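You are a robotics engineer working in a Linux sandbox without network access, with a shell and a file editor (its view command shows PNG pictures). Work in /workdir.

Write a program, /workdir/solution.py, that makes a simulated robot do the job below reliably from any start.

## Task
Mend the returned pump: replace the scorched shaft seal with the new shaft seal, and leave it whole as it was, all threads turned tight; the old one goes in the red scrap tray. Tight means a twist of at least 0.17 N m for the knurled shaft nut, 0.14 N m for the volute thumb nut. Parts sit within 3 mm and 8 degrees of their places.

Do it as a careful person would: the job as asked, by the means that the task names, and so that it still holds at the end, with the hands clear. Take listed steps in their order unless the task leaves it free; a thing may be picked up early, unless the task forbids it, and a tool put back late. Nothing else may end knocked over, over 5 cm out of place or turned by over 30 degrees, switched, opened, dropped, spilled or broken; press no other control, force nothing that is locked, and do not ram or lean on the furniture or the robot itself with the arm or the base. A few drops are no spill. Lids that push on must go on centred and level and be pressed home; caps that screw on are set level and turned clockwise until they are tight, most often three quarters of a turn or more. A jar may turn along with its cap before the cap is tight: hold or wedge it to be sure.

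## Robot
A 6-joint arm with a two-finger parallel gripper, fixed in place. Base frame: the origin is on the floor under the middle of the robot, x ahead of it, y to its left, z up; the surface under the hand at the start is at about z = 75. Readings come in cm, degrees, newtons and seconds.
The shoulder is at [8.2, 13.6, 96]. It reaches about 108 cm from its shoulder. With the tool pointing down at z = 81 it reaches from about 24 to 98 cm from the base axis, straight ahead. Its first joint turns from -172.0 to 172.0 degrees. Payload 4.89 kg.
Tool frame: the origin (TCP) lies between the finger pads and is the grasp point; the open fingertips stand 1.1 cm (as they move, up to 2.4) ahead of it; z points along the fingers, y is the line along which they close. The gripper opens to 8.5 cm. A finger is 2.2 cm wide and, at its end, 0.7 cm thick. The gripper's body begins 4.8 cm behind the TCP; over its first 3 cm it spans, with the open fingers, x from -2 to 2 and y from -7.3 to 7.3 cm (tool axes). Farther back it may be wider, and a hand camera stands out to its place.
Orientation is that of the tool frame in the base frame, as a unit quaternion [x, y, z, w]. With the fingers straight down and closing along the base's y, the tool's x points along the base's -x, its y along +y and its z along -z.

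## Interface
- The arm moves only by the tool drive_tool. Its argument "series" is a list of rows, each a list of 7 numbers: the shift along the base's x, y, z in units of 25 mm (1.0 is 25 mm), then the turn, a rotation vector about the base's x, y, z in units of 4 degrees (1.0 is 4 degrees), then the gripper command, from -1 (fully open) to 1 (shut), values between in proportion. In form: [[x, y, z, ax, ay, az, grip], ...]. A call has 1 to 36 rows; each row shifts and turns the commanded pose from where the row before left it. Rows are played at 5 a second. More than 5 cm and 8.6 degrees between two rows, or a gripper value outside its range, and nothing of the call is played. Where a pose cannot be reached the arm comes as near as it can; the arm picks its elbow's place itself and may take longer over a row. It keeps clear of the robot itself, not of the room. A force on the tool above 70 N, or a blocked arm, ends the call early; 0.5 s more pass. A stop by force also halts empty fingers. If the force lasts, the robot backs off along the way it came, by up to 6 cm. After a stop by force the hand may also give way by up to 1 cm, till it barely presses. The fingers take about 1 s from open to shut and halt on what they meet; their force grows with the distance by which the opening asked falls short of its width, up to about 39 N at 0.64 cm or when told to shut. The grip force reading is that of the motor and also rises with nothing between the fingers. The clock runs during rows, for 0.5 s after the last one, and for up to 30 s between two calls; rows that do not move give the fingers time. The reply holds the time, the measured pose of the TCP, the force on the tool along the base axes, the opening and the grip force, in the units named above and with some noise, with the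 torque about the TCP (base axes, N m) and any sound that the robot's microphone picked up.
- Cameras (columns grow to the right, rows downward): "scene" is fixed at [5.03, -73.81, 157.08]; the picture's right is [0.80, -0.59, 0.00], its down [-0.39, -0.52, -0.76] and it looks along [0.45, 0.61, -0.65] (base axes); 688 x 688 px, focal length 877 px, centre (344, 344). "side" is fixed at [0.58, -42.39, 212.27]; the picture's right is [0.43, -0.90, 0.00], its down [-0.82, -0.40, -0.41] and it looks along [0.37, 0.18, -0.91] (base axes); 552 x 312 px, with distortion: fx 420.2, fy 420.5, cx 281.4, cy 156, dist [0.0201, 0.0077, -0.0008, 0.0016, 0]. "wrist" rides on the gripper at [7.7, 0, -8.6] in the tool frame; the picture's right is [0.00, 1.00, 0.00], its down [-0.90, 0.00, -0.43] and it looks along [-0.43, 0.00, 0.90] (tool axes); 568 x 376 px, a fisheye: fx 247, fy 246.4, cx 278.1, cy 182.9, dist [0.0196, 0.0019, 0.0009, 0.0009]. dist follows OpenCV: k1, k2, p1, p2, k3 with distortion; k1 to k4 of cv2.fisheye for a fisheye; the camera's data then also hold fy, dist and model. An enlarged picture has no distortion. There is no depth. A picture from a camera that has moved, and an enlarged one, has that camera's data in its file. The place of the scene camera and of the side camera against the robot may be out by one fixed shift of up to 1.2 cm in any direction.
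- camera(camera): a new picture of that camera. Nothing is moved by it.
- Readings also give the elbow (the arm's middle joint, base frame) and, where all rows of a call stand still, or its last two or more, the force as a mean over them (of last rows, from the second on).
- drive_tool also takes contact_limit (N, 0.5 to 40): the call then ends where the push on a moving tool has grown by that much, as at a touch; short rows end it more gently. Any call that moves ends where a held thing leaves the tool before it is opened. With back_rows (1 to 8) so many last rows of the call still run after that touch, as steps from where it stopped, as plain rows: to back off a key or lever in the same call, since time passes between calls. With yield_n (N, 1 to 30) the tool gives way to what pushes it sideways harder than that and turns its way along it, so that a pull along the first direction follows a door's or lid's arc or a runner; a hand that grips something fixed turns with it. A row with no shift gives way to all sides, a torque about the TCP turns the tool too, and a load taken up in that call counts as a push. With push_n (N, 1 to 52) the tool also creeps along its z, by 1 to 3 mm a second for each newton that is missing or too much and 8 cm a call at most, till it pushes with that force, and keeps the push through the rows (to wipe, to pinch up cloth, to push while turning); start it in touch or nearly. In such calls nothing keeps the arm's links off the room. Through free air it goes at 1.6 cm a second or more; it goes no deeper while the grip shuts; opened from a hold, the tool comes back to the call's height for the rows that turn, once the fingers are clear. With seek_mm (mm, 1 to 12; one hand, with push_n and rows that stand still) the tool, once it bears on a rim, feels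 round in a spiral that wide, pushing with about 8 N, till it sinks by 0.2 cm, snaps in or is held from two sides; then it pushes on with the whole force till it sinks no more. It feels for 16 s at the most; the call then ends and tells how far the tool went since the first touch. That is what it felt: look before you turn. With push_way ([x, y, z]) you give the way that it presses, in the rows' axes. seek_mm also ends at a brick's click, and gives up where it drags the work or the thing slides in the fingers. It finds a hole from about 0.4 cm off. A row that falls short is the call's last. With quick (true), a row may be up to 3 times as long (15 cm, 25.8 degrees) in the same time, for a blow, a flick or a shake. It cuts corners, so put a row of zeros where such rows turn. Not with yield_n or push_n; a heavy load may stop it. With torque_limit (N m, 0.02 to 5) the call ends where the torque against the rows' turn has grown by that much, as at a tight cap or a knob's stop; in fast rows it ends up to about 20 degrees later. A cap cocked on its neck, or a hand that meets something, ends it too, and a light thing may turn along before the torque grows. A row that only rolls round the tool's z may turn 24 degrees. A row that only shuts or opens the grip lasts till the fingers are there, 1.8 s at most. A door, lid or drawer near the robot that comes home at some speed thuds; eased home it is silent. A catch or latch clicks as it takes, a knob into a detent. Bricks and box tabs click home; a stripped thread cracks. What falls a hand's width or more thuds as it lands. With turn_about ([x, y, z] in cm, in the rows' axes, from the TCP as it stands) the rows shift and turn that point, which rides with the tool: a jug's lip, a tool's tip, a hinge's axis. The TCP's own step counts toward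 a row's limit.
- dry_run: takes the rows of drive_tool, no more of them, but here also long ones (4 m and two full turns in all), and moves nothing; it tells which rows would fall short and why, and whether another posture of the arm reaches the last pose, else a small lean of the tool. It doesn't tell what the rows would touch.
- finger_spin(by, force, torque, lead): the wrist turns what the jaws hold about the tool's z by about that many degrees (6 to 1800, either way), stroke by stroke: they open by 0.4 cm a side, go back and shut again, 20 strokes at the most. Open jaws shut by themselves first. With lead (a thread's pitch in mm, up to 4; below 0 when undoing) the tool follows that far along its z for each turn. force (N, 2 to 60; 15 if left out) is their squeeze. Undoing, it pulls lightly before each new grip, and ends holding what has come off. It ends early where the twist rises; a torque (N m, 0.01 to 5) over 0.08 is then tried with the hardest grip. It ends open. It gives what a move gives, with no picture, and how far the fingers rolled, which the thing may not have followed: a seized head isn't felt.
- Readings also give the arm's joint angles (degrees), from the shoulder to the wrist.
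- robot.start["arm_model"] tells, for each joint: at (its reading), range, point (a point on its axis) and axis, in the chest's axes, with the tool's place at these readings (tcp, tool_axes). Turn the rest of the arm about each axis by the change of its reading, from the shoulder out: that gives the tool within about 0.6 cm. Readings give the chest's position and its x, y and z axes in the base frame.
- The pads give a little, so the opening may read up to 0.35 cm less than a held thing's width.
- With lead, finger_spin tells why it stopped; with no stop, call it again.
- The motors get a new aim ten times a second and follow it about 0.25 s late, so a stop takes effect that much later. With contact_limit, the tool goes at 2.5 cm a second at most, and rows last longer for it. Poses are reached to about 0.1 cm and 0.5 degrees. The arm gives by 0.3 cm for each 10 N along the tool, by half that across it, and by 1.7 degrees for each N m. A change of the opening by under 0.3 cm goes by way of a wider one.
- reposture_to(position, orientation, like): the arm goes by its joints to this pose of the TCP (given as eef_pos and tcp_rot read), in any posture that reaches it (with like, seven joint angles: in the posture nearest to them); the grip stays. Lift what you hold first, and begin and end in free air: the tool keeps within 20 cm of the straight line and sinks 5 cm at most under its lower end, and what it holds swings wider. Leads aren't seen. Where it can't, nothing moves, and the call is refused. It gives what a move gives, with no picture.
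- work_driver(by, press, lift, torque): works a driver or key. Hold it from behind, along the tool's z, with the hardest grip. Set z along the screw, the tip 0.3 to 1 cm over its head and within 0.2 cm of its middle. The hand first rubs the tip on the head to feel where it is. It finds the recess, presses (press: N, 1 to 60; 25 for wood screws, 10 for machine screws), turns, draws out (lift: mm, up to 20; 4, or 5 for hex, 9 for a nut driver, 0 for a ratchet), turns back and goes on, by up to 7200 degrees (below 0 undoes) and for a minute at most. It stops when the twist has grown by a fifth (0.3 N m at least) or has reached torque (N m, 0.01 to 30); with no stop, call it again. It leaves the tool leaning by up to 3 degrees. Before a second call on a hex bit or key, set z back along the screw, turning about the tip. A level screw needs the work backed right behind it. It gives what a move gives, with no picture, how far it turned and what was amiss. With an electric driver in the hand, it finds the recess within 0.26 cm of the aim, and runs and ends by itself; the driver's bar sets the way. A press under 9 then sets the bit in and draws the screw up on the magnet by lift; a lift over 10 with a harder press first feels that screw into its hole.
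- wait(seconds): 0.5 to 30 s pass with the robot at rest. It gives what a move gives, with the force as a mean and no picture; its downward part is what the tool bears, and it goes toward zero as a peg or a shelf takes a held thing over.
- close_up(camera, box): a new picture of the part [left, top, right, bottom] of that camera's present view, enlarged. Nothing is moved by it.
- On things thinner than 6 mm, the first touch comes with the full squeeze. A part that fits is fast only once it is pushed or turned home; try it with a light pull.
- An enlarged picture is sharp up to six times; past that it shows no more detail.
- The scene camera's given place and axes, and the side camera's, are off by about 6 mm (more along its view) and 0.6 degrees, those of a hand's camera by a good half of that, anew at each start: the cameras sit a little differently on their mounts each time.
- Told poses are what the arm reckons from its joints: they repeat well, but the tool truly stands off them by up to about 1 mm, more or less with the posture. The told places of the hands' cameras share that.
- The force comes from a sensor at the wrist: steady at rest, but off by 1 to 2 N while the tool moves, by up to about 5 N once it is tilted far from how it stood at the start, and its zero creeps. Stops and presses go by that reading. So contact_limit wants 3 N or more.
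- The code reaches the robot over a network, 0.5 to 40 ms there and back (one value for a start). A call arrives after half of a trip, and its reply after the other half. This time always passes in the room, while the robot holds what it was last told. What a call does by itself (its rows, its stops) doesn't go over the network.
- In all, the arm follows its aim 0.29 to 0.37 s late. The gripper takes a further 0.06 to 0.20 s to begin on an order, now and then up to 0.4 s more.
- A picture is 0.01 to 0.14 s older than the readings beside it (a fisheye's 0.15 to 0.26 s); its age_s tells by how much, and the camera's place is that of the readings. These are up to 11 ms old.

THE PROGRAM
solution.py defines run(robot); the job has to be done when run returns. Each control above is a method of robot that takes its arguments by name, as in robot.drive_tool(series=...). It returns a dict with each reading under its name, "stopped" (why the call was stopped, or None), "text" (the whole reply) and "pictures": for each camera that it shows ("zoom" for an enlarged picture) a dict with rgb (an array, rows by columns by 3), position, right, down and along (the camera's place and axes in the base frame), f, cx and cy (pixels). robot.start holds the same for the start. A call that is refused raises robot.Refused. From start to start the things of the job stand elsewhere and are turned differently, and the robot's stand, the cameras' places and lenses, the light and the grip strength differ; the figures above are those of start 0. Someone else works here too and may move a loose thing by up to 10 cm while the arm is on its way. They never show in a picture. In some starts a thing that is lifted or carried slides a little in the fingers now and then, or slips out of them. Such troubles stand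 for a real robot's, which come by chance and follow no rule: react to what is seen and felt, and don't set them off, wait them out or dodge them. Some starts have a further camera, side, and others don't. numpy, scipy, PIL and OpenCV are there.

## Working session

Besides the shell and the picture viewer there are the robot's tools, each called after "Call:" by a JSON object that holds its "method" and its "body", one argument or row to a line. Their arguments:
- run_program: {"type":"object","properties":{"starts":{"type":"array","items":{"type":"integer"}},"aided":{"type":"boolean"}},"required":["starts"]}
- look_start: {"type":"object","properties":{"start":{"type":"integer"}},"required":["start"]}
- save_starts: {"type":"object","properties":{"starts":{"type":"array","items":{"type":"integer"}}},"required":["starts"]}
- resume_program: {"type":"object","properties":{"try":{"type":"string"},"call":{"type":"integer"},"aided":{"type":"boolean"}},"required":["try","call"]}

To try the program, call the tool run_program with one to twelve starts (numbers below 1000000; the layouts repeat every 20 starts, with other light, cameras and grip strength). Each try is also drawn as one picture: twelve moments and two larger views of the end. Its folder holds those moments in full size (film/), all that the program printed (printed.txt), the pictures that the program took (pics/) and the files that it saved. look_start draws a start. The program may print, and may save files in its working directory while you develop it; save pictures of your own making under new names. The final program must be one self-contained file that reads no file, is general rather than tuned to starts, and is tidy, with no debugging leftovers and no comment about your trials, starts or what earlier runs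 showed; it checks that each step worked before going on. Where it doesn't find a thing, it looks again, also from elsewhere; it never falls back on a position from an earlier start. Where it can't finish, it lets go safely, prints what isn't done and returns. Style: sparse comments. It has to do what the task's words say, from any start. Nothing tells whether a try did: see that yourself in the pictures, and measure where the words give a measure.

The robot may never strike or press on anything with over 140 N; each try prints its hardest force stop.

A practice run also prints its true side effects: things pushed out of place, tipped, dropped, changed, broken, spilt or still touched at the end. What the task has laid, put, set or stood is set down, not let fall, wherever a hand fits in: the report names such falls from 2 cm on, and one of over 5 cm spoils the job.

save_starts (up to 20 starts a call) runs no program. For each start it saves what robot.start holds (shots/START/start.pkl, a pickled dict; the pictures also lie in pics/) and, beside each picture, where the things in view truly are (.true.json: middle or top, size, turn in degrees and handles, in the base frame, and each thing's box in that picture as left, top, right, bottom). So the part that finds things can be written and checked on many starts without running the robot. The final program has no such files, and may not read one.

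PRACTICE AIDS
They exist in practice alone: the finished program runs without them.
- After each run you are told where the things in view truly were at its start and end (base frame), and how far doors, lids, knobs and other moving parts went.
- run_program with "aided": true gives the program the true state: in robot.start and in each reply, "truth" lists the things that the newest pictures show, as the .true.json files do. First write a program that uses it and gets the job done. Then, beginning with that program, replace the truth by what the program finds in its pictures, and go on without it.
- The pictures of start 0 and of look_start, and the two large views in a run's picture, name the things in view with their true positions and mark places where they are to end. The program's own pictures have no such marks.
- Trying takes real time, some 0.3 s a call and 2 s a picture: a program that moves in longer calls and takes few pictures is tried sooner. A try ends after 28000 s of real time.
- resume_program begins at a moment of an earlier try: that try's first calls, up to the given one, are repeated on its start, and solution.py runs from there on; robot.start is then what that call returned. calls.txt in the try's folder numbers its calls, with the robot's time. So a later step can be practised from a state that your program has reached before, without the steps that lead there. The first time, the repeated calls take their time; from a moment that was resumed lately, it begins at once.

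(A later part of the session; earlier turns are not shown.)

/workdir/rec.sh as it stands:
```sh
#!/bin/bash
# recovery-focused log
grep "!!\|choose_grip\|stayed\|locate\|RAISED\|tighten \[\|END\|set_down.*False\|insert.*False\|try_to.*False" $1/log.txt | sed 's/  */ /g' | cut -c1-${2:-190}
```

```bash
cd /workdir && for s in 7 101 104 105 109 111 112 113; do echo == $s; ./rec.sh runs/021_start$s 150 | grep -v "locate\|stayed.*True\|gain2\|END.* 0 \[9[145]\|try_to_tighten.*True\|tighten.*False Tz\( -\?[0-9]\)* $" | sed 's/; the commanded.*//; s/tighten \[\(.\)[a-z ]*\]/T\1/'; done
```

```text
== 7
 [657 c372 p60] Ts -> False Tz 2 1 4 3 2 4 3 3 2 3 3
 [688 c395 p60] Ts -> False Tz 1 1 3 2 3 4 3 1 6 6
 [721 c419 p60] Ts -> True Tz 7 13 24 21 29 15 22 7 15 7 22 26 27 29
 [996 c567 p76] Tl -> False Tz 1 1 2 1 0 2 3 2 3 0
 [1024 c587 p76] Tr -> False Tz 1 1 1 3 3 2 1 2 1 3 3
 [1054 c608 p76] Tl -> False Tz 1 0 3 2 0 4 0 0 1 1 1
 [1084 c629 p76] Tr -> False Tz 2 2 1 -1 2 2 1 2 3 4 8
 [1121 c656 p76] Tl -> True Tz 12 15 19 18 11 9 6 5 28 20 17 11 6 10 13 23 28
 [1154 c680 p76] Tr -> True Tz 11 15 23 24 19 14 21 11 8 6 12 24 24 30 25
 [1181 c700 p76] Tl -> True Tz 8 25 18 14 14 13 10 7 23 21 27
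== 101
 [666 c377 p60] Ts -> False Tz 1 2 -1 1 2 1 1 2 0 3
 [694 c397 p60] Ts -> False Tz 1 -2 -1 0 3 -1 2 4 3 0
 [727 c421 p60] Ts -> True Tz 3 10 13 24 21 21 21 10 17 10 13 21 27 16 27
 !! 456 796.4 [27.83, -59.92, 101.84] ['heard: thud', 'stopped in row 26: the held thing left the tool
 insert [left thumb nut] RAISED Dropped 
 try_to_fit [left thumb nut] RAISED Dropped 
 [810 c467 p73] choose_grip [left thumb nut []] -> G(gain1 w2.2 ang120 o[ 1.02 1.02 -2.3 ] relR(0,-30)) 
 [853 c483 p76] choose_grip [left thumb nut []] -> G(gain1 w2.2 ang38 o[-1.52 0. 0.88] relR(0,-38)) 
 [872 c491 p77] choose_grip [left thumb nut [R(-14,52)]] -> G(gain1 w2.2 ang60 o[-1.81 -0. 0.27] relR(0,-45)) 
 !! 501 886.9 [50.38, -30.67, 82.55] ['stopped in row 7: the held thing left the tool
 set_down [[ 51.02 -31.19 75.07] R(30,-45)] RAISED Dropped 
 fetch [left thumb nut] RAISED Dropped 
 try_to_fit [left thumb nut] RAISED Dropped 
 !! 524 927.6 [51.25, -31.8, 92.46] ['stopped in row 8: the held thing left the tool
 insert [left thumb nut] RAISED Dropped 
 try_to_fit [left thumb nut] RAISED Dropped 
 [1188 c663 p98] Tl -> False Tz -1 1 1 1 -2 0 3 -1 1 1 0
 [1217 c684 p98] Tr -> False Tz 1 1 1 -1 1 2 2 3 3 1 2
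 [1245 c704 p98] Tl -> False Tz 1 -2 1 0 -1 0 0 -1 2 0 0
 [1274 c725 p98] Tr -> False Tz 1 -1 -1 0 -3 1 1 0 0 4
 [1326 c762 p98] Tl -> True Tz 10 16 19 20 13 17 15 9 7 12 20 22 30 19 16 12 7 4 8 23 14 9 12 7 17 15 24
 [1377 c800 p98] Tr -> True Tz 19 15 15 17 26 18 17 18 19 11 9 17 22 23 24 15 14 11 4 13 19 22 20 12 21 13 8 17 25
 [1427 c837 p98] Tl -> True Tz 17 15 12 8 10 19 17 16 19 17 10 14 20 34 22 19 16 10 3 1 21 19 18 15 1 12 26
== 104
 [649 c379 p60] Ts -> False Tz -1 2 4 4 5 4 4 4 2 3 2 4
 [677 c399 p60] Ts -> False Tz 3 3 5 2 3 4 4 4 5 6 12
 [707 c421 p60] Ts -> True Tz 12 33 28 21 24 17 13 11 12 31
 [989 c575 p76] Tl -> False Tz 5 2 5 4 4 4 4 3 4 4 4
 [1016 c594 p76] Tr -> False Tz 4 4 3 3 3 3 3 4 5 1
 [1044 c614 p76] Tl -> False Tz 5 5 1 3 4 3 4 3 5 5
 [1075 c637 p76] Tr -> False Tz 4 5 4 4 3 4 4 5 5 7 5
 [1098 c652 p76] Tl -> True Tz 12 12 20 20 32 29
 [1141 c685 p76] Tr -> True Tz 14 18 14 19 20 12 7 8 25 30 25 20 6 13 10 7 23 22 24 28
 [1158 c697 p76] Tl -> True Tz 23 27 30
== 105
 [664 c381 p60] Ts -> False Tz -1 -3 -2 -3 1 0 3 -2 -2 0
 [693 c402 p60] Ts -> False Tz -1 -1 0 -2 -2 0 -4 -2 -1 0 6
 [724 c425 p60] Ts -> True Tz 6 26 24 20 12 18 13 13 7 17 30
 [1013 c577 p76] Tl -> False Tz -2 -2 -4 -5 -4 -2 -3 -5 2 -1
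 [1042 c599 p76] Tr -> False Tz -6 -4 -3 -4 -3 0 -4 -2 -1 -2
 [1070 c619 p76] Tl -> False Tz -2 -1 -1 -4 0 -3 -1 -1 -3 -2
 [1102 c643 p76] Tr -> False Tz -3 -4 -3 -3 0 -2 -4 -3 -4 -3 -1
 [1133 c665 p76] Tl -> True Tz 1 4 10 19 14 26 16 11 5 10 11 12 25
 [1159 c684 p76] Tr -> True Tz 8 11 12 7 9 9 5 9 22 23
 [1188 c707 p76] Tl -> True Tz 16 24 16 17 7 19 12 -2 0 13 29
== 109
 !! 315 535.5 [20.75, -55.22, 102.31] ['heard: thud', 'stopped in row 15: the held thing left the tool
 insert [shaft nut] RAISED Dropped 
 try_to_fit [shaft nut] RAISED Dropped 
 [550 c326 p62] choose_grip [shaft nut []] -> G(gain1 w2.4 ang60 o[-2.05 0.55 -0.07] relR(0,-45)) 
 [701 c413 p69] Ts -> False Tz -2 0 -1 0 -1 -1 1 -1 -2 -2 0 0 0
 [728 c433 p69] Ts -> False Tz 3 3 0 2 1 2 1 4 1 4 10
 [761 c458 p69] Ts -> True Tz 14 20 21 18 32 22 23 11 10 3 17 38
 [1040 c603 p85] Tl -> False Tz 0 -3 -1 3 -3 -2 -1 -1 -2 0
 [1066 c622 p85] Tr -> False Tz -1 -1 -1 -2 -2 0 0 3 2 2
 [1096 c643 p85] Tl -> False Tz 3 -1 -4 -1 -2 1 -3 -2 -1 -3
 [1123 c663 p85] Tr -> False Tz -1 -1 -1 -2 -3 -1 -3 -1 -1 -3 2
 [1147 c680 p85] Tl -> True Tz 2 3 13 9 12 32 28
 [1168 c696 p85] Tr -> True Tz 6 13 13 18 17 23 31
 [1202 c722 p85] Tl -> True Tz 2 21 22 22 17 3 2 11 16 23 13 0 4 1 33 24
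== 111
 [659 c387 p60] Ts -> False Tz 3 3 4 3 3 5 4 2 4 3
 [690 c407 p60] Ts -> False Tz 3 3 3 2 3 3 2 3 4 2 4
 [722 c431 p60] Ts -> True Tz 11 6 5 10 29 24 24 16 13 13 10 20 23 28
 [748 c448 p64] stayed [volute] -> False 
 [1030 c602 p80] Tl -> False Tz 2 2 3 3 4 0 2 3 3 4 2
 [1059 c624 p80] Tr -> False Tz 2 3 2 1 3 3 1 1 4 4
 [1087 c644 p80] Tl -> False Tz 2 4 2 0 4 2 2 0 2 3 2
 [1116 c665 p80] Tr -> False Tz 1 2 1 0 2 -2 1 3 4 3 6
 [1136 c679 p80] Tl -> True Tz 10 15 24 21 38
 [1155 c693 p80] Tr -> True Tz 12 23 30 23 29
 [1185 c716 p80] Tl -> True Tz 13 9 11 16 26 19 15 24 16 13 0 2 25 34
== 112
 !! 136 238.0 [60.18, -40.44, 79.27] ['heard: thud', 'stopped in row 29: the held thing left the tool
 set_down [[ 60.15 -40.44 74.95] R(135,0)] RAISED Dropped 
 try_to_remove [right thumb nut] RAISED Dropped 
 !! 261 453.5 [18.87, -85.84, 103.04] ['out of reach, approached as far as the arm can: row 2 (row 2: joint 3 at its end (1 is at the shoulder); short
 !! 263 454.6 [18.8, -85.96, 103.01] ['out of reach, approached as far as the arm can: row 2 (row 2: joint 3 at its end (1 is at the shoulder); short'
 [455 c263 p47] set_down [[ 18.24 -87.81 74.95] R(135,-1)] -> False 
[455 c263 p47] try_to_scrap [scorched seal] -> False 
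 !! 264 455.7 [18.68, -85.99, 103.1] ['out of reach, approached as far as the arm can: row 2 (row 2: joint 3 at its end (1 is at the shoulder); short'
 !! 266 456.9 [18.62, -86.12, 103.09] ['out of reach, approached as far as the arm can: row 2 (row 2: joint 3 at its end (1 is at the shoulder); short
 !! 268 458.0 [18.63, -86.23, 102.99] ['out of reach, approached as far as the arm can: row 2 (row 2: joint 3 at its end (1 is at the shoulder); short
 [458 c268 p49] set_down [[ 18.24 -87.81 74.95] R(135,-1)] -> False 
[458 c268 p49] try_to_scrap [scorched seal] -> False 
 !! 269 459.0 [18.53, -86.25, 103.16] ['out of reach, approached as far as the arm can: row 2 (row 2: joint 3 at its end (1 is at the shoulder); short
 !! 271 460.2 [18.48, -86.37, 103.12] ['out of reach, approached as far as the arm can: row 2 (row 2: joint 3 at its end (1 is at the shoulder); short
 !! 273 461.3 [18.49, -86.44, 103.11] ['out of reach, approached as far as the arm can: row 2 (row 2: joint 3 at its end (1 is at the shoulder); short
 [461 c273 p51] set_down [[ 18.29 -87.86 74.95] R(135,-1)] -> False 
[461 c273 p51] try_to_scrap [scorched seal] -> False 
 !! 274 462.4 [18.39, -86.44, 103.09] ['out of reach, approached as far as the arm can: row 2 (row 2: joint 3 at its end (1 is at the shoulder); short
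 !! 276 463.5 [18.4, -86.64, 103.05] ['out of reach, approached as far as the arm can: row 2 (row 2: joint 3 at its end (1 is at the shoulder); short'
 !! 278 464.6 [18.3, -86.66, 103.04] ['out of reach, approached as far as the arm can: row 2 (row 2: joint 3 at its end (1 is at the shoulder); short'
 [465 c278 p53] set_down [[ 18.19 -87.76 74.95] R(135,-1)] -> False 
[465 c278 p53] try_to_scrap [scorched seal] -> False 
 !! 279 465.7 [18.31, -86.66, 103.03] ['out of reach, approached as far as the arm can: row 2 (row 2: joint 3 at its end (1 is at the shoulder); short
 !! 281 466.8 [18.35, -86.75, 103.02] ['out of reach, approached as far as the arm can: row 2 (row 2: joint 3 at its end (1 is at the shoulder); short
 !! 283 467.9 [18.3, -86.92, 103.0] ['out of reach, approached as far as the arm can: row 2 (row 2: joint 3 at its end (1 is at the shoulder); short']
 [468 c283 p55] set_down [[ 18.24 -87.81 74.95] R(135,-2)] -> False 
[468 c283 p55] try_to_scrap [scorched seal] -> False 
 !! 284 469.0 [18.28, -86.91, 103.1] ['out of reach, approached as far as the arm can: row 2 (row 2: joint 3 at its end (1 is at the shoulder); short'
 !! 286 470.1 [18.2, -87.04, 103.06] ['out of reach, approached as far as the arm can: row 2 (row 2: joint 3 at its end (1 is at the shoulder); short'
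 !! 288 471.2 [18.21, -87.16, 103.0] ['out of reach, approached as far as the arm can: row 2 (row 2: joint 3 at its end (1 is at the shoulder); short'
 [471 c288 p57] set_down [[ 18.29 -87.76 74.95] R(135,-2)] -> False 
[471 c288 p57] try_to_scrap [scorched seal] -> False 
 !! 289 472.3 [18.22, -87.17, 103.12] ['out of reach, approached as far as the arm can: row 2 (row 2: joint 3 at its end (1 is at the shoulder); short
 !! 291 473.5 [18.23, -87.22, 103.13] ['out of reach, approached as far as the arm can: row 2 (row 2: joint 3 at its end (1 is at the shoulder); short
 !! 300 487.5 [18.27, -87.4, 102.2] ['out of reach, approached as far as the arm can: row 7 (row 7: joint 3 at its end (1 is at the shoulder); short']
 !! 302 488.6 [18.26, -87.39, 102.17] ['out of reach, approached as far as the arm can: row 2 (row 2: joint 3 at its end (1 is at the shoulder); short
 [568 c355 p75] stayed [shaft nut] -> False 
 [573 c358 p77] choose_grip [shaft nut []] -> G(gain0 w2.4 ang15 o[-0.45 -0.12 1.14] relR(15,15)) 
 [582 c361 p78] stayed [shaft nut] -> False 
 [592 c364 p79] stayed [shaft nut] -> False 
 [592 c364 p79] choose_grip [shaft nut []] -> G(gain0 w2.4 ang22 o[-0.53 -0.14 1.12] relR(15,22)) 
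 [602 c367 p80] stayed [shaft nut] -> False 
 [612 c370 p81] stayed [shaft nut] -> False 
 [612 c370 p81] choose_grip [shaft nut []] -> G(gain0 w2.4 ang22 o[-0.53 -0.14 1.12] relR(15,22)) 
 [623 c373 p82] stayed [shaft nut] -> False 
 [633 c376 p83] stayed [shaft nut] -> False 
 [633 c376 p83] choose_grip [shaft nut []] -> G(gain0 w2.4 ang22 o[-0.53 -0.14 1.12] relR(15,22)) 
 [790 c463 p90] Ts -> False Tz -1 -2 -1 0 -1 1 -2 1 2 -1
 [817 c484 p90] Ts -> False Tz -2 -3 2 -1 -2 4 0 -2 1 3 4
 [854 c513 p90] Ts -> True Tz 8 18 11 10 13 9 18 33 26 20 19 13 10 17 24 22 34
 !! 550 919.9 [54.44, -34.79, 102.03] ['heard: thud', 'stopped in row 12: the held thing left the tool
 insert [left thumb nut] RAISED Dropped 
 try_to_fit [left thumb nut] RAISED Dropped 
 [936 c561 p103] choose_grip [left thumb nut []] -> G(gain1 w2.2 ang120 o[ 0.72 1.25 -2.3 ] relR(0,-30)) 
 !! 567 955.9 [62.98, -23.32, 78.47] ['the forearm leant on something, up to 93 N', 'hardest press of base, trunk or arm so far: 92 N', 'stopped in ro
 !! 568 960.6 [63.02, -23.56, 78.57] ['the forearm leant on something, up to 77 N', 'hardest press of base, trunk or arm so far: 92 N', 'stopped in ro
 [962 c569 p104] choose_grip [left thumb nut [R(-60,60)]] -> G(gain1 w2.2 ang120 o[ 0.37 1.4 -2.3 ] relR(0,-30)) 
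 [989 c584 p107] choose_grip [left thumb nut []] -> G(gain1 w2.2 ang38 o[-1.52 0. 0.88] relR(0,-38)) 
 [1254 c722 p119] Tl -> False Tz 1 2 -1 0 2 3 1 3 2 2 2
 [1281 c742 p119] Tr -> False Tz 1 -1 0 -2 -1 0 -3 -2 1 -2
 [1308 c761 p119] Tl -> False Tz -2 1 1 -2 -1 1 -1 0 0 2
 [1335 c781 p119] Tr -> False Tz -1 1 0 -1 0 0 -1 0 2 2
 [1362 c802 p119] Tl -> True Tz 6 3 11 18 17 31 22 26
 [1394 c827 p119] Tr -> True Tz 7 11 18 12 15 13 16 25 14 18 18 1 5 4 33
 [1411 c839 p119] Tl -> True Tz 20 26 34
== 113
 !! 310 539.7 [41.84, -37.43, 95.03] ['stopped in row 9: the held thing left the tool
 insert [shaft nut] RAISED Dropped 
 try_to_fit [shaft nut] RAISED Dropped 
 [554 c321 p62] choose_grip [shaft nut []] -> G(gain1 w2.4 ang128 o[ 1.17 0.31 -2.47] relR(0,-38)) 
 !! 332 575.8 [38.83, -38.89, 82.69] ['stopped in row 7: the held thing left the tool
 set_down [[ 41.7 -34.6 75.02] R(180,-38)] RAISED Dropped 
 fetch [shaft nut] RAISED Dropped 
 try_to_fit [shaft nut] RAISED Dropped 
 [594 c343 p68] choose_grip [shaft nut []] -> G(gain1 w2.4 ang128 o[ 1.17 0.31 -2.47] relR(0,-38)) 
 [629 c359 p71] choose_grip [shaft nut []] -> G(gain1 w2.4 ang45 o[-1.48 0. 0.88] relR(0,-45)) 
 [774 c445 p78] Ts -> False Tz 1 -1 2 -2 2 3 0 2 0 -1 0
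 [802 c465 p78] Ts -> False Tz 1 2 2 2 3 1 2 2 3 4 9
 [823 c481 p78] Ts -> True Tz 18 31 28
 [1099 c635 p94] Tl -> False Tz 1 2 2 1 1 1 1 1 2 1
 [1127 c655 p94] Tr -> False Tz 1 1 3 2 1 2 2 2 1 1 2
 [1158 c677 p94] Tl -> False Tz 0 0 0 1 0 1 0 1 1 1 1
 [1188 c699 p94] Tr -> False Tz 1 0 1 1 1 1 -1 1 3 2 7
 [1212 c716 p94] Tl -> True Tz 6 17 11 28 32
 [1242 c739 p94] Tr -> True Tz 16 13 23 29 22 23 16 16 14 0 8 18 23 30
 [1264 c755 p94] Tl -> True Tz 28 21 19 12 11 18 26
```

```bash
cd /workdir && wc -l p?.py && cat p0.py p2.py
```

```text
   77 p0.py
  376 p1.py
  248 p2.py
  318 p3.py
  389 p4.py
 1408 total
"""Replaces the shaft seal of a pump. Lengths are in cm, angles in degrees."""
import itertools
from collections import Counter
from dataclasses import dataclass, field, replace
from functools import cached_property, lru_cache

import cv2
import numpy as np
from scipy.optimize import least_squares
from scipy.spatial.transform import Rotation

UP = np.array([0.0, 0.0, 1.0])
BENCH = 75.0  # first guess of its height
STUD = 5.4  # from the shaft to either stud
PUMP_TOP = 22.2
STROKE = 165  # wrist roll used, either way
SWIVEL = 105  # beyond this the first joint brings the arm up to the robot's body
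PLAY = 1.2  # how much wider than a part the jaws open


def fingertip(opening):
    """How far the fingertips stand ahead of the TCP."""
    return 2.42 - 0.0245 * (opening - 1.1) ** 2


@dataclass(eq=False)
class Kind:
    tubes: list  # radius, bore, top, foot, sideways offset
    bands: list  # places to grip, the usual one first: level, width, depth on the pads
    seat: float  # its top above the bench when fitted
    lift: float  # from its seat to clear of its post
    rights: float  # lean from which it drops upright by itself
    bulk: tuple = ()  # further boxes: middle, half size, rounding
    golden: bool = False
    pitch: float = 0.0
    tight: float = 0.0

    def __post_init__(self):
        level, self.width, depth = self.bands[0]
        self.over = fingertip(self.width) - depth + level
        self.opening = self.width + PLAY
        self.height = -min(tube[3] for tube in self.tubes)
        self.size = max(tube[0] + abs(tube[4]) for tube in self.tubes)
        self.standoff = 3.4 + 0.8 * self.size
        self.boxes = [((0, offset, (top + foot) / 2), (0, 0, (top - foot) / 2), radius)
                      for radius, _, top, foot, offset in self.tubes] + list(self.bulk)

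    @cached_property
    def points(self):
        return np.vstack([(lattice(np.subtract(middle, half), np.add(middle, half), 0.9)[:, None]
                           + radius * circle(18 if radius else 1)).reshape(-1, 3)
                          for middle, half, radius in self.boxes])


SEAL = dict(tubes=[(1.25, 0.61, 0, -0.42, 0), (1.29, 0.61, -1.2, -1.8, 0)],
            bands=[(-0.9, 2.6, 0.62)], seat=17.8, lift=5.6, rights=20)
OLD_SEAL, NEW_SEAL = Kind(**SEAL, golden=True), Kind(**SEAL)
IMPELLER = Kind(tubes=[(0.92, 0.595, 0, -1.63, 0), (2.79, 0.595, -1.63, -1.8, 0)],
                bands=[(-0.28, 1.9, 0.27), (-1.6, 5.6, 0.95)], seat=19.6, lift=3.8, rights=75,
                bulk=[((0, 0, -1.1), (0, 0, 0.5), 2.7)], golden=True)
SHAFT_NUT = Kind(tubes=[(1.12, 0.435, 0, -1.22, 0), (0.84, 0.435, -1.22, -1.7, 0)],
                 bands=[(-0.6, 2.4, 0.58)], seat=21.3, lift=2.0, rights=15, pitch=0.125, tight=0.17)
THUMB_NUT = Kind(tubes=[(1.06, 0.335, 0, -1.2, 0), (0.69, 0.335, -1.2, -1.7, 0)],
                 bands=[(-0.6, 2.2, 0.59)], seat=21.7, lift=2.3, rights=15, golden=True, pitch=0.1, tight=0.14)
VOLUTE = Kind(tubes=[(2.04, 0, 0, -2.25, 0), (3.52, 0, -2.25, -2.6, 0), (3.52, 3.22, -2.6, -6.2, 0),
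                     (0.98, 0.38, -2.2, -2.7, STUD), (0.98, 0.38, -2.2, -2.7, -STUD)],
              bands=[(-1.1, 4.4, 0.55), (-0.7, 4.4, 0.9), (-4.3, 7.05, 1.0), (-5.4, 7.05, 1.0)],
              seat=PUMP_TOP, lift=6.3, rights=36,
              bulk=[((-4.6, 0, -4.3), (1.2, 1.3, 1.3), 0), ((0, 0, -2.45), (0.7, 4.5, 0.25), 0)])


class Stuck(Exception):
    pass


class Dropped(Exception):
    pass


def tool(yaw, tilt=0.0):
    """Tool axes with the camera toward yaw; a positive tilt leans the hand away from that side."""
    return turn(yaw * UP) @ np.diag([1.0, -1.0, -1.0]) @ turn([0, tilt, 0])


def opened(width):
    return 1 - 2 * width / 8.5


class Arm:
    def __init__(self, robot):
        self.robot = robot
        self.grip = -1.0
        self.held_width = None
        self.correction = np.zeros(6)
        self.read(robot.start)
        model = robot.start["arm_model"]
        points, axes = np.array(model["point"]), np.array(model["axis"])
        self.shoulder = points[0] + robot.start["chest position"]
        self.sidestep = (points[6] - points[0]) @ axes[1]
        self.neck = (model["tcp"] - points[5]) @ axes[6]
        self.lens = robot.start["pictures"]["wrist"]
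        first = View(self.lens)
        self.mount = Pose(first.eye, first.axes).relative_to(self.pose)

    def read(self, reply):
        self.reply = reply
        self.position = np.array(reply["eef_pos"], float)
        self.axes = Rotation.from_quat(reply["tcp_rot"]).as_matrix()
        self.pose = Pose(self.position, self.axes)
        self.roll = reply["joint angles"][6]

    def wrist(self, position, pointing):
        """The wrist's middle, its way to the forearm's side, and the tool's x at zero roll."""
        middle = position - self.neck * pointing
        swing = np.arcsin(min(self.sidestep / apart(middle, self.shoulder), 1))
        side = heading(bearing(middle - self.shoulder) - np.degrees(swing) - 90)
        return middle, side, unit(np.cross(pointing, side))

    def roll_at(self, position, axes):
        zero = self.wrist(position, axes[:, 2])[2] @ axes
        return -bearing(zero)

    def reaches(self, position, axes):
        middle, side, back = self.wrist(position, axes[:, 2])
        span = np.linalg.norm(middle + 10 * back + self.sidestep * side - self.shoulder)
        return (22 < span < 78 and abs(wrap(bearing(side) + 90)) < SWIVEL
                and abs(self.roll_at(position, axes)) < STROKE + 3)

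    def links(self, position, axes):
        """Points along the middle of the wrist and the forearm."""
        middle, side, back = self.wrist(position, axes[:, 2])
        wrist = [middle + a * back + b * side for a, b in ((-3, 0), (3, 0), (10, -3), (10, 5), (10, self.sidestep))]
        half = (self.shoulder - wrist[-1]) / 2
        forearm = half + unit(np.cross(half, side)) * np.sqrt(max(41 ** 2 - half @ half, 0))
        return np.array(wrist + [wrist[-1] + share * forearm for share in (0.15, 0.3, 0.45)])

    def between(self, start, end, count):
        """Poses along a straight line that keep the wrist within its roll range."""
        first, last = self.roll_at(*start), self.roll_at(*end)
        for t in np.linspace(0, 1, count + 1):
            position = start[0] + t * (end[0] - start[0])
            z = unit(start[1][:, 2] * (1 - t) + end[1][:, 2] * t)
            x = turn(z * (first + t * (last - first))) @ self.wrist(position, z)[2]
            yield position, np.column_stack([x, np.cross(z, x), z])

    def drive(self, rows, **options):
        """Plays the rows and tells whether they were stopped."""
        for first in range(0, len(rows), 36):
            series = [[float(value) for value in row] for row in rows[first:first + 36]]
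            self.grip = series[-1][6]
            self.read(self.robot.drive_tool(series=series, **options))
            if self.held_width and self.reply["grip_width"] < self.held_width - 0.8:
                raise Dropped
            if self.reply["stopped"]:
                return True
        return False

    def still(self, grip=None, count=1):
        return [[0] * 6 + [self.grip if grip is None else grip]] * count

    def rolling(self, degrees, grip, step=23.9):
        """Rows that turn the upright tool, anticlockwise from above."""
        count = int(abs(degrees) / step) + 1
        return [[0, 0, 0, 0, 0, degrees / count / 4, grip]] * count

    def follow(self, poses, step=4.0, rest=0, **options):
        rows, start = [], (self.position, self.axes)
        for end in poses:
            for count in itertools.count(int(np.linalg.norm(end[0] - start[0]) / step) + 1):
                way = list(self.between(start, end, count))
                spins = Rotation.from_matrix([b[1] @ a[1].T for a, b in zip(way, way[1:])])
                if spins.magnitude().max() < np.radians(8.3):
                    break
            shift = (end[0] - start[0]) / count / 2.5
            rows += [[*shift, *(spin / 4), self.grip] for spin in spins.as_rotvec(degrees=True)]
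            if len(poses) > 1 and np.abs(shift).max() > 0.1:
                rows += self.still()
            start = end
        return self.drive(rows + self.still(count=rest), **options)

    def move(self, position, axes=None, **options):
        return self.follow([(position, self.axes if axes is None else axes)], **options)

    def settle(self, position, axes):
        for _ in range(3):
            if apart(self.position, position) < 0.05:
                return
            self.move(self.position + 0.7 * (position - self.position), axes)

    def feel(self, position, limit=5, step=0.3):
        """Moves until something is touched; a touch counts once it is felt twice."""
        while self.move(position, step=step, contact_limit=limit):
            touch = self.position
            if self.move(position, step=0.1, contact_limit=3) and np.linalg.norm(self.position - touch) < 0.3:
                return True
        return False

    def open(self, width):
        self.held_width = None
        self.drive(self.still(opened(width)))

    def view(self, picture):
        """A picture of the hand's camera, placed by the TCP reading to which all moves refer."""
        lever = View(picture).axes @ (self.mount.origin @ self.mount.axes)
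        return View(dict(picture, position=self.position + lever), self.correction)

    def camera(self):
        return self.view(self.robot.camera(camera="wrist")["pictures"]["wrist"])

    def zoom(self, point, radius):
        right, down, along = (self.axes @ self.mount.axes).T
        view = self.view(dict(self.lens, right=right, down=down, along=along))
        size = np.array(view.rgb.shape[1::-1])
        half = int(np.clip(1.1 * self.lens["f"] * np.arctan(radius / np.linalg.norm(point - view.eye)),
                           47, size[1] // 2))
        u, v = np.clip(view.project(point), half, size - half).astype(int).tolist()
        reply = self.robot.close_up(camera="wrist", box=[u - half, v - half, u + half, v + half])
        return self.view(reply["pictures"]["zoom"])


@dataclass
class Block:
    """An obstacle: a box about a pose, grown sideways by a radius."""
    pose: Pose
    half: tuple
    radius: float = 0.0

    def distance(self, points):
        beyond = np.abs((points - self.pose.origin) @ self.pose.axes) - self.half
        flat = np.linalg.norm(np.maximum(beyond[..., :2], 0), axis=-1) + np.minimum(beyond[..., :2].max(-1), 0)
        both = np.stack([flat - self.radius, beyond[..., 2]], -1)
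        return np.linalg.norm(np.maximum(both, 0), axis=-1) + np.minimum(both.max(-1), 0)

    def top(self):
        return self.pose.origin[2] + np.abs(self.pose.axes[2]) @ np.add(self.half, (self.radius, self.radius, 0))

    def shadow(self, plan):
        """The part of a plan that the block hides."""
        corners = np.array(list(itertools.product((-1, 1), repeat=3))) * self.half
        points = self.pose.carry((corners[:, None] + (self.radius + 0.5) * circle(12)).reshape(-1, 3))
        points[:, 2] = np.minimum(points[:, 2], plan.view.eye[2] - 2)
        mask = np.zeros(plan.seen.shape, np.uint8)
        cv2.fillConvexPoly(mask, cv2.convexHull(plan.pixel(points).astype(np.int32)), 1)
        return mask > 0


def block(pose, middle, half, radius=0.0):
    return Block(Pose(pose.carry(np.array(middle, float)), pose.axes), half, radius)


def hand_boxes(narrow, wide):
    """Lowest and highest corners of the hand's +y half, in the tool's frame, over a range of openings."""
    inner, outer, tip = narrow / 2, wide / 2, fingertip(narrow)
    return [((-1.1, inner, tip - 4), (1.1, outer + 0.8, tip)),  # finger
            ((-1.7, 0.7 * inner, -5), (1.7, outer + 3.2, tip - 3.9)),  # knuckle
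            ((-2, 0, -10.5), (2, min(outer + 5, 7.3), -4.8)),  # palm and links
            ((-3.8, 0, -20), (3.8, 3.8, -10.4)),  # flange
            ((3, 0, -12.8), (9.7, 1.5, -8.6)),  # camera
            ((-5.4, 0, -12.3), (-2, 1.7, -8.6))]  # box opposite the camera


@lru_cache
def hand_points(opening):
    points = np.vstack([lattice(low, high, 1.8) for low, high in hand_boxes(opening, opening)])
    return np.vstack([points, points * [1, -1, 1]])


@dataclass
class Grip:
    """A way to take a loose part."""
    tool: Pose  # in the part's frame
    width: float
    gain: int  # 0 only moves the part, 1 turns it toward upright, 2 is fit for work
    release: np.ndarray  # tool axes, up to a yaw, in which to put the part down


def holds(kind, pose, yaw):
    """Cost, tool axes in the part's frame, band, gain and release of each way to hold a part."""
    tipped_by = lean(pose.axes)
    first = 180 if kind is VOLUTE else bearing((UP if 5 < tipped_by < 175 else heading(yaw)) @ pose.axes)
    aims = [aim for aim in (*np.linspace(0, kind.rights, 4), 90) if aim < tipped_by - 10 - aim / 9]
    for spin, angle in itertools.product(range(-180, 180, 15), np.arange(-180, 180, 7.5)):
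        local = tool(first + spin, angle)
        axes = pose.axes @ local
        slant = 180 - lean(axes)
        for rank, band in enumerate(kind.bands if slant < 61 and axes[2, 0] > -0.55 else ()):
            cost = slant ** 2 / 60 + 10 * rank + abs(spin) / 20 + 40 * abs(axes[2, 1]) + 60 * max(-axes[2, 0], 0)
            if kind is OLD_SEAL:
                yield cost, local, band, 2 * (slant < 8), axes
            elif rank == angle == 0 and (kind is not VOLUTE or abs(spin) <= 30):
                yield cost, local, band, 2, tool(0)
            else:
                yield cost + 1000, local, band, 0, axes
                for aim in aims:
                    tilt = angle - np.sign(angle) * aim
                    if -46 < tilt < 61:
                        yield cost + 100 + tilt ** 2 / 45 + 2 * aim, local, band, 1, tool(0, tilt)
    if kind.size < 2 and 60 < tipped_by < 120:
        for side, tilt in itertools.product((-90, 90), range(-30, 46, 15)):
            axes = tool(bearing(pose.axes[:, 2]) + side, tilt)
            yield 1000 + abs(tilt), pose.axes.T @ axes, (-kind.height / 2, kind.height, 0.7), 0, axes


def fouls(kind, place, width):
    """Whether the hand would meet the part on its way in, other than with the pads."""
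    points = (kind.points - place.origin) @ place.axes
    points[:, 1] = np.abs(points[:, 1])
    return any(((points > (low[0] - 0.25, low[1], -np.inf)) & (points < np.add(high, (0.25, 0.25, 0)))).all(1).any()
               for low, high in hand_boxes(width + 0.2, width + PLAY))


def grips(kind, pose, floor, yaw, bias=0.0):
    """The grips that keep the hand off the floor as it takes the part and as it puts it down, best first."""
    sideways, deeper = (a.ravel() for a in np.meshgrid(np.linspace(-0.75, 0.75, 11), np.linspace(-0.5, 0.3, 9)))
    for _, local, (level, width, depth), gain, release in sorted(holds(kind, pose, yaw), key=lambda h: h[0]):
        on_pads = np.column_stack([sideways, 0 * sideways, fingertip(width) - depth - deeper])
        before, after = (
            height - on_pads @ axes[2] + (hand_points(width) @ axes[2]).min() for height, axes in
            ((pose.carry(level * UP)[2] - floor, pose.axes @ local),
             (-((kind.points - level * UP) @ local @ release[2]).min(), release)))
        cost = np.hypot(sideways - bias, 2 * deeper) + 6 * np.maximum(0.2 - before, 0) + 4 * np.maximum(0.1 - after, 0)
        cost[(before < 0.08) | (after < -0.25) | (depth + deeper < 0.2)] = np.inf
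        place = Pose(level * UP - local @ on_pads[cost.argmin()], local)
        if cost.min() < np.inf and not fouls(kind, place, width):
            yield Grip(place, width, gain, release)
```

```bash
cd /workdir && cat p3.py
```

```text
@dataclass(eq=False)
class Part:
    name: str
    kind: Kind
    berth: tuple = (0, 0, 0)  # where it is best parked, in the pump's frame
    fitted: bool = True
    post: np.ndarray = None
    pose: Pose = None  # known only while it lies loose
    last_seen: np.ndarray = field(default_factory=lambda: np.zeros(3))

    def middle(self, pose):
        return pose.carry(-self.kind.height / 2 * UP)

    def blocks(self, pose):
        return [block(pose, middle, half, radius + 0.1) for middle, half, radius in self.kind.boxes]


class Workplace:
    """What is known of the bench, and the looking that keeps it known."""

    def __init__(self, robot):
        self.arm = Arm(robot)
        self.thumb_nuts = [Part("left thumb nut", THUMB_NUT, (-4, 42, 0)),
                           Part("right thumb nut", THUMB_NUT, (4, 42, 0))]
        self.volute = Part("volute", VOLUTE, (-4, 30, 0))
        self.shaft_nut = Part("shaft nut", SHAFT_NUT, (-6, 18, 0))
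        self.impeller = Part("impeller", IMPELLER, (-4, 12, 0))
        self.old_seal = Part("scorched seal", OLD_SEAL, (-4, -14, 0))
        self.new_seal = Part("new seal", NEW_SEAL, (0, 18, 0), fitted=False)
        self.parts = [*self.thumb_nuts, self.volute, self.shaft_nut, self.impeller, self.old_seal, self.new_seal]
        self.pump = self.tray = self.leaflet = None  # poses at bench height
        self.held = self.in_hand = None
        self.bare = []

    @property
    def bench(self):
        return self.pump.origin[2]

    @property
    def yaw(self):
        """The working yaw: camera on the side of the outlet."""
        return bearing(self.pump.axes[:, 0]) + 180

    def seat(self, part, rise=0.0):
        return Pose(at_height(part.post, self.bench + part.kind.seat + rise), self.pump.axes)

    def plate(self):
        return block(self.pump, (0, 0, 0.5), (6.9, 7.4, 0.5))

    def in_tray(self, point, margin=0.0):
        return self.tray is not None and block(self.tray, (0, 0, 0), (5.9, 4.4, 20)).distance(point) < -margin

    def floor(self, point):
        """The point of the bench, the pump's plate or the tray that lies under a point."""
        on_plate = self.plate().distance(at_height(point, self.bench + 0.5)) < 0
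        return at_height(point, self.bench + (1.0 if on_plate else 0.4 * self.in_tray(point)))

    def footing(self, part):
        """The point under a loose part on what it lies on, which may be the top of the pump."""
        middle, foot = part.middle(part.pose), part.pose.carry(part.kind.points)[:, 2].min()
        return at_height(middle, foot) if foot > self.bench + 10 else self.floor(middle)

    def sheet(self):
        if not self.leaflet:
            return []
        return [block(Pose(self.leaflet.origin, self.leaflet.axes @ turn([0, 27, 0])), (0.9, 0, 15), (1, 21.3, 15))]

    def fixtures(self):
        blocks = [self.plate(), block(self.pump, (0, 0, 8), (0, 0, 8), 4.0),  # motor
                  block(self.pump, (0, 0, 15.3), (0.9, 6.3, 0.7)),  # stud brackets
                  block(self.pump, (5.2, 0, 6.3), (1.1, 1.5, 6.3)),  # stand
                  block(self.pump, (-4.4, 0, 8.5), (0.9, 1.1, 1.3))]  # clamp
        blocks += [block(self.pump, (0, side, 18.7), (0, 0, 2.7), 0.45) for side in (-STUD, 0, STUD)]
        for part in self.parts:
            blocks += part.blocks(self.seat(part)) if part.fitted else []
        for side in (-1, 1) if self.tray else ():
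            blocks += [block(self.tray, (6.2 * side, 0, 1.75), (0.35, 5, 1.75)),
                       block(self.tray, (0, 4.7 * side, 1.75), (6.5, 0.35, 1.75))]
        return blocks + self.sheet()

    def obstacles(self, target=None):
        blocks = self.fixtures()
        for part in self.parts:
            blocks += part.blocks(part.pose) if part.pose and part is not target else []
        floor = self.footing(target)[2] if target else self.bench
        return [b for b in blocks if b.top() > floor + 0.3]

    def carried_points(self):
        points = hand_points(round(self.arm.reply["grip_width"], 1))
        return np.vstack([points, self.in_hand.carry(self.held.kind.points)]) if self.held else points

    def allows(self, position, axes):
        """Whether the arm reaches the pose without leaning into the unknown back of the bench."""
        tip, wrist = (np.array([position, position - self.arm.neck * axes[:, 2]]) - self.pump.origin) @ self.pump.axes
        return self.arm.reaches(position, axes) and wrist[0] < max(10, tip[0] + 3)

    def clearance(self, poses, points, blocks):
        hand = np.vstack([position + points @ axes.T for position, axes in poses])
        links = np.vstack([self.arm.links(*pose) for pose in poses])
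        gaps = [min(b.distance(hand).min(), 2 * (b.distance(links).min() - 4)) for b in blocks]
        return min(*gaps, 2 * (links[:, 2].min() - self.bench - 5))

    def travel(self, position, axes):
        """Goes up, across and down, no higher than needed; tells whether it arrived."""
        arm, points, blocks = self.arm, self.carried_points(), self.obstacles()
        hang = max(-(points @ a[2]).min() for a in (arm.axes, axes))
        safe = self.bench + PUMP_TOP + 2 + hang
        lowest = max(arm.position[2], position[2])
        bench = block(self.pump, (0, 0, -5), (200, 200, 5))
        for height in (lowest, lowest + 3.5, lowest + 9, safe):
            height = max(lowest, min(height, safe))
            start, end = (at_height(arm.position, height), arm.axes), (at_height(position, height), axes)
            way = list(arm.between(start, end, 12 + int(apart(arm.position, position) / 3)))
            if height >= safe or self.clearance(way, points, blocks + [bench]) > 2:
                break
        step = 3 if self.held else 4
        descent = list(arm.between(end, (position, axes), 10))
        if self.clearance(descent, points, blocks) > 1:
            arm.follow([start, end, (position, axes)], step=step, rest=1)
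        elif not arm.follow([start, end], step=step):
            arm.feel(position, step=0.5)
            arm.drive(arm.still())
        return np.linalg.norm(arm.position - position) < 0.6

    def go(self, position, axes):
        if not (self.travel(position, axes) or self.travel(position, axes)):
            raise Stuck("the hand can't get where it has to")

    def plan_of(self, kind, point, reach):
        return close_plan(self.arm.zoom(point, kind.size + reach + 0.5), kind, point, reach)

    def find_pump(self):
        arm = self.arm
        region = np.array([20.0, 0.0, BENCH + THUMB_NUT.seat - 0.5])
        for view in self.wide_views():
            for guess in spot_pumps(view, region, 90)[:2]:
                above = at_height(guess.origin, BENCH + 40)
                axes = tool(bearing(above - arm.shoulder) + 180)
                if not arm.reaches(above, axes):
                    continue
                arm.follow([(at_height(above, max(arm.position[2], above[2])), axes), (above, axes)], rest=1)
                for pose in spot_pumps(arm.camera(), guess.origin, 25)[:2]:
                    self.pump = upright(at_height(pose.origin, BENCH), bearing(pose.axes[:, 0]))
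                    if self.measure_pump():
                        return
        raise Stuck("the pump was not found")

    def wide_views(self):
        arm = self.arm
        for name, picture in arm.robot.start["pictures"].items():
            yield View(picture)
        yield View(arm.robot.camera(camera="scene")["pictures"]["scene"])
        for angle in (0, -35, -70, -105, -70, -35, 0, 35, 70, 105):
            arm.move(at_height(arm.shoulder + 48 * heading(angle), BENCH + 48), tool(angle + 180), rest=1)
            yield arm.camera()

    def measure_pump(self):
        """Finds the studs and the hand camera's mounting error from several views of the thumb nuts."""
        arm, sightings = self.arm, []
        nuts = [self.pump.carry(np.array([0, side * STUD, THUMB_NUT.seat])) for side in (1, -1)]
        back = 180 if arm.roll_at(self.pump.origin, tool(self.yaw)) > 0 else -180
        stations = [(0, 38, 0), (0, 31, -back / 2), (STUD, 29, 0), (-STUD, 29, 0), (0, 31, back / 2),
                    (0, 31, back * 0.93)]
        for index, (side, height, yaw) in enumerate(stations):
            position, axes = self.pump.carry(np.array([0, side, height])), tool(self.yaw + yaw)
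            if not arm.reaches(position, axes):
                continue
            arm.move(position, axes, rest=1)
            for k, nut in enumerate(nuts):
                plan = self.plan_of(THUMB_NUT, nut, 1.5)
                pose = match(plan, THUMB_NUT.tubes[:1], [upright(nut)], 1.5)[0]
                pose = refine(plan, THUMB_NUT.tubes[:1], pose, [0.3, 0.3, 0.3, 0, 0, 0])
                if pose.fit > 0.36 and coloured_like(plan, THUMB_NUT, pose):
                    sightings.append((plan.view.picture, k, plan.view.project(pose.origin)))
            if len(sightings) < index + 1:
                return False

        arm.correction, nuts = calibrate(sightings, nuts, 2.0)
        self.place_pump(nuts)
        cap = self.pump.origin + (PUMP_TOP + fingertip(0)) * UP
        arm.grip = 1.0
        arm.move(cap + 3 * UP, tool(self.yaw), rest=2)
        arm.move(cap + 1.2 * UP, step=0.3, contact_limit=5)
        if not arm.move(cap - 1.5 * UP, step=0.1, contact_limit=3):
            raise Stuck("the top of the pump was not felt")
        error = arm.position[2] - cap[2]
        arm.move(cap + 4 * UP)
        arm.correction, nuts = calibrate(sightings, [nut + error * UP for nut in nuts], 0.01)
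        self.place_pump(nuts)
        return True

    def place_pump(self, nuts):
        self.pump = upright((nuts[0] + nuts[1]) / 2 - THUMB_NUT.seat * UP, bearing(nuts[0] - nuts[1]) - 90)
        for part in self.parts:
            part.post, part.last_seen = self.pump.origin, self.pump.carry(np.array(part.berth))
        self.thumb_nuts[0].post, self.thumb_nuts[1].post = nuts

    def lookouts(self, near):
        places = [self.pump.carry(np.array([back, side, 38.0])) for back, side in
                  ((0, 0), (0, 20), (0, -18), (16, 4), (-8, 8), (16, -14), (12, 24), (0, 42), (0, -38))]
        for place in sorted(places, key=lambda p: apart(p, near)):
            if self.arm.reaches(place, tool(self.yaw)) and self.travel(place, tool(self.yaw)):
                yield self.arm.camera()

    def survey(self):
        self.arm.open(8.5)
        for view in self.lookouts(self.pump.carry(np.array([0, 5.0, 0]))):
            plan = Plan(view, self.pump.origin, 60, 0.25)
            bare = bare_bench(plan).astype(np.uint8)
            self.bare.append((plan, cv2.distanceTransform(bare, cv2.DIST_L2, 5) * plan.step))
            self.leaflet = self.leaflet or spot_leaflet(view, self.pump.origin, self.pump.axes[:, 0])
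            self.tray = self.tray or spot_tray(view, self.pump.origin)
            if self.tray and len(self.bare) >= (2 if self.leaflet else 4):
                return
        raise Stuck("the scrap tray was not found")

    def examine(self, part, spot, reach=1.5):
        """The pose of the part if it lies at a spot of the bench or of the pump's top."""
        kind = part.kind
        view = self.arm.zoom(spot + 0.7 * kind.height * UP, kind.size + reach + 0.5)
        floors = {self.floor(spot + step)[2] for step in 1.2 * circle(6)} if spot[2] < self.bench + 10 else {spot[2]}
        found = [(best_pose(view, kind, at_height(spot, z), reach), z) for z in floors]
        pose, z = max(found, key=lambda f: f[0].support + (self.floor(part.middle(f[0]))[2] == f[1]))
        others = [(other, other.pose or self.seat(other)) for other in self.parts
                  if other is not part and (other.pose or other.fitted)]
        if pose.fit < 0.36 or any(np.linalg.norm(other.middle(at) - part.middle(pose)) < 1.2 for other, at in others):
            return None
        for rival in {other.kind for other, _ in others if other.pose} - {kind}:
            if rival.golden == kind.golden and max(rival.size, kind.size) < 2:
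                if best_pose(view, rival, at_height(spot, z), reach).support > pose.support:
                    return None
        return pose

    def candidates(self, part, view):
        """Spots in a wide view that look like the part, likeliest first."""
        kind = part.kind
        plan = Plan(view, at_height(part.last_seen, self.bench + kind.height * 0.6), 45, 0.15)
        ray = (plan.points - view.eye) @ self.arm.axes
        usable = plan.seen & (ray[..., 0] > -0.56 * ray[..., 2])
        odd = ~bare_bench(plan)
        for known in self.fixtures() + [block(self.tray, (0, 0, 1.75), (6.7, 5.2, 1.75))]:
            odd &= ~known.shadow(plan)
        if kind.golden:
            odd = 0.4 * odd + 0.6 * golden(plan)
        elif kind is not VOLUTE:
            odd = 0.5 * odd + 0.5 * np.clip((plan.rgb.min(-1) - 90.0) / 70, 0, 1)
        for known in self.sheet():
            usable &= ~known.shadow(plan)
        cue = (odd * usable).astype(np.float32)
        scale = min(kind.size, 4.5) / plan.step
        score = cv2.GaussianBlur(cue, (0, 0), 0.55 * scale) - cv2.GaussianBlur(cue, (0, 0), 1.3 * scale)
        peaks = (score == cv2.dilate(score, np.ones((int(2 * scale),) * 2, np.uint8))) & (score > 0.1)
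        spots = plan.points[peaks]
        order = np.argsort(apart(spots, part.last_seen) / 250 - score[peaks])
        taken = [other.middle(other.pose) for other in self.parts if other.pose and other is not part]
        return [s for s in spots[order] if all(apart(s, t) > 2 for t in taken)]

    def search_bench(self, part):
        for view in self.lookouts(part.last_seen):
            for spot in self.candidates(part, view)[:4]:
                yield self.examine(part, self.floor(spot), 1.0 + 0.35 * part.kind.size)

    def search_pump(self, part):
        for yaw in (0, 120, -120):
            above, axes = self.pump.origin + (PUMP_TOP + 9 + part.kind.size) * UP, tool(self.yaw + yaw)
            if self.arm.reaches(above, axes) and self.travel(above, axes):
                for level in (20.0, PUMP_TOP) if self.volute.fitted else (16.0, 18.0):
                    yield self.examine(part, self.pump.origin + level * UP, 4.5)

    def locate(self, part):
        if part.pose:
            part.last_seen = self.footing(part)
            above = at_height(part.last_seen, max(self.bench + PUMP_TOP + 5, part.pose.origin[2] + 9))
            part.pose = self.travel(above, tool(self.yaw)) and self.examine(part, part.last_seen) or None
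        searches = [self.search_bench(part), self.search_pump(part)]
        if apart(part.last_seen, self.pump.origin) < 8:
            searches = [itertools.islice(self.search_bench(part), 4), *searches[::-1]]
        part.pose = part.pose or next(filter(None, itertools.chain(*searches)), None)
        if not part.pose:
            raise Stuck(f"the {part.name} was not found")

    def on_post(self, part):
        """The pose of the part if it sits on its stud or on the shaft."""
        kind = part.kind
        self.arm.open(kind.opening)
        for yaw in (0, 40):
            self.go(self.seat(part, 5.5).origin + max(kind.lift - 3.5, 0) * (kind is not VOLUTE) * UP,
                    tool(self.yaw + yaw))
            plan = self.plan_of(kind, self.seat(part).origin, 0.8)
            guesses = [self.seat(part, rise) for rise in np.arange(-0.1, kind.lift - 0.5, 0.1)]
            poses = [refine(plan, kind.tubes, pose, [0.004, 0.004, 0.3, 0, 0, 1.0 * (kind is VOLUTE)])
                     for pose in match(plan, kind.tubes, guesses, 1.5 * plan.step)[:2]]
            pose = max(poses, key=lambda p: p.fit)
            part.fitted = pose.fit > 0.28 and coloured_like(plan, kind, pose)
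            if part.fitted:
                return pose
        return None

    def held_pose(self):
        return self.arm.pose.compose(self.in_hand)

    def look_in_hand(self, resting=False):
        """Measures how the part sits between the fingers; one that has moved has most likely sunk or swung."""
        arm, kind, expected = self.arm, self.held.kind, self.held_pose()
        plan = self.plan_of(kind, expected.origin, 0.8)
        yaw = 2.0 * (kind is VOLUTE or 10 < lean(expected.axes) < 170)
        pose = refine(plan, kind.tubes, match(plan, kind.tubes, [expected], 0.8)[0], [0.3, 0.3, 0, 0, 0, yaw])
        if not resting and (apart(pose.origin, expected.origin) > 0.06 or pose.fit < 0.8 * self.in_hand.fit):
            guesses = [expected.moved(np.r_[0, 0, -drop, tilt * arm.axes[:, 1]])
                       for drop in np.arange(0, 0.9, 0.12) for tilt in range(-24, 25, 6)]
            poses = [refine(plan, kind.tubes, guess, [0.02, 0.02, 0.3, *(2 * np.abs(arm.axes[:2, 1])), yaw])
                     for guess in match(plan, kind.tubes, guesses, 0.07)[:3]]
            best = max(poses, key=lambda p: p.fit)
            pose = best if best.fit > 0.85 * pose.fit else pose
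        if pose.fit > 0.25:
            self.in_hand = pose.relative_to(arm.pose)
```

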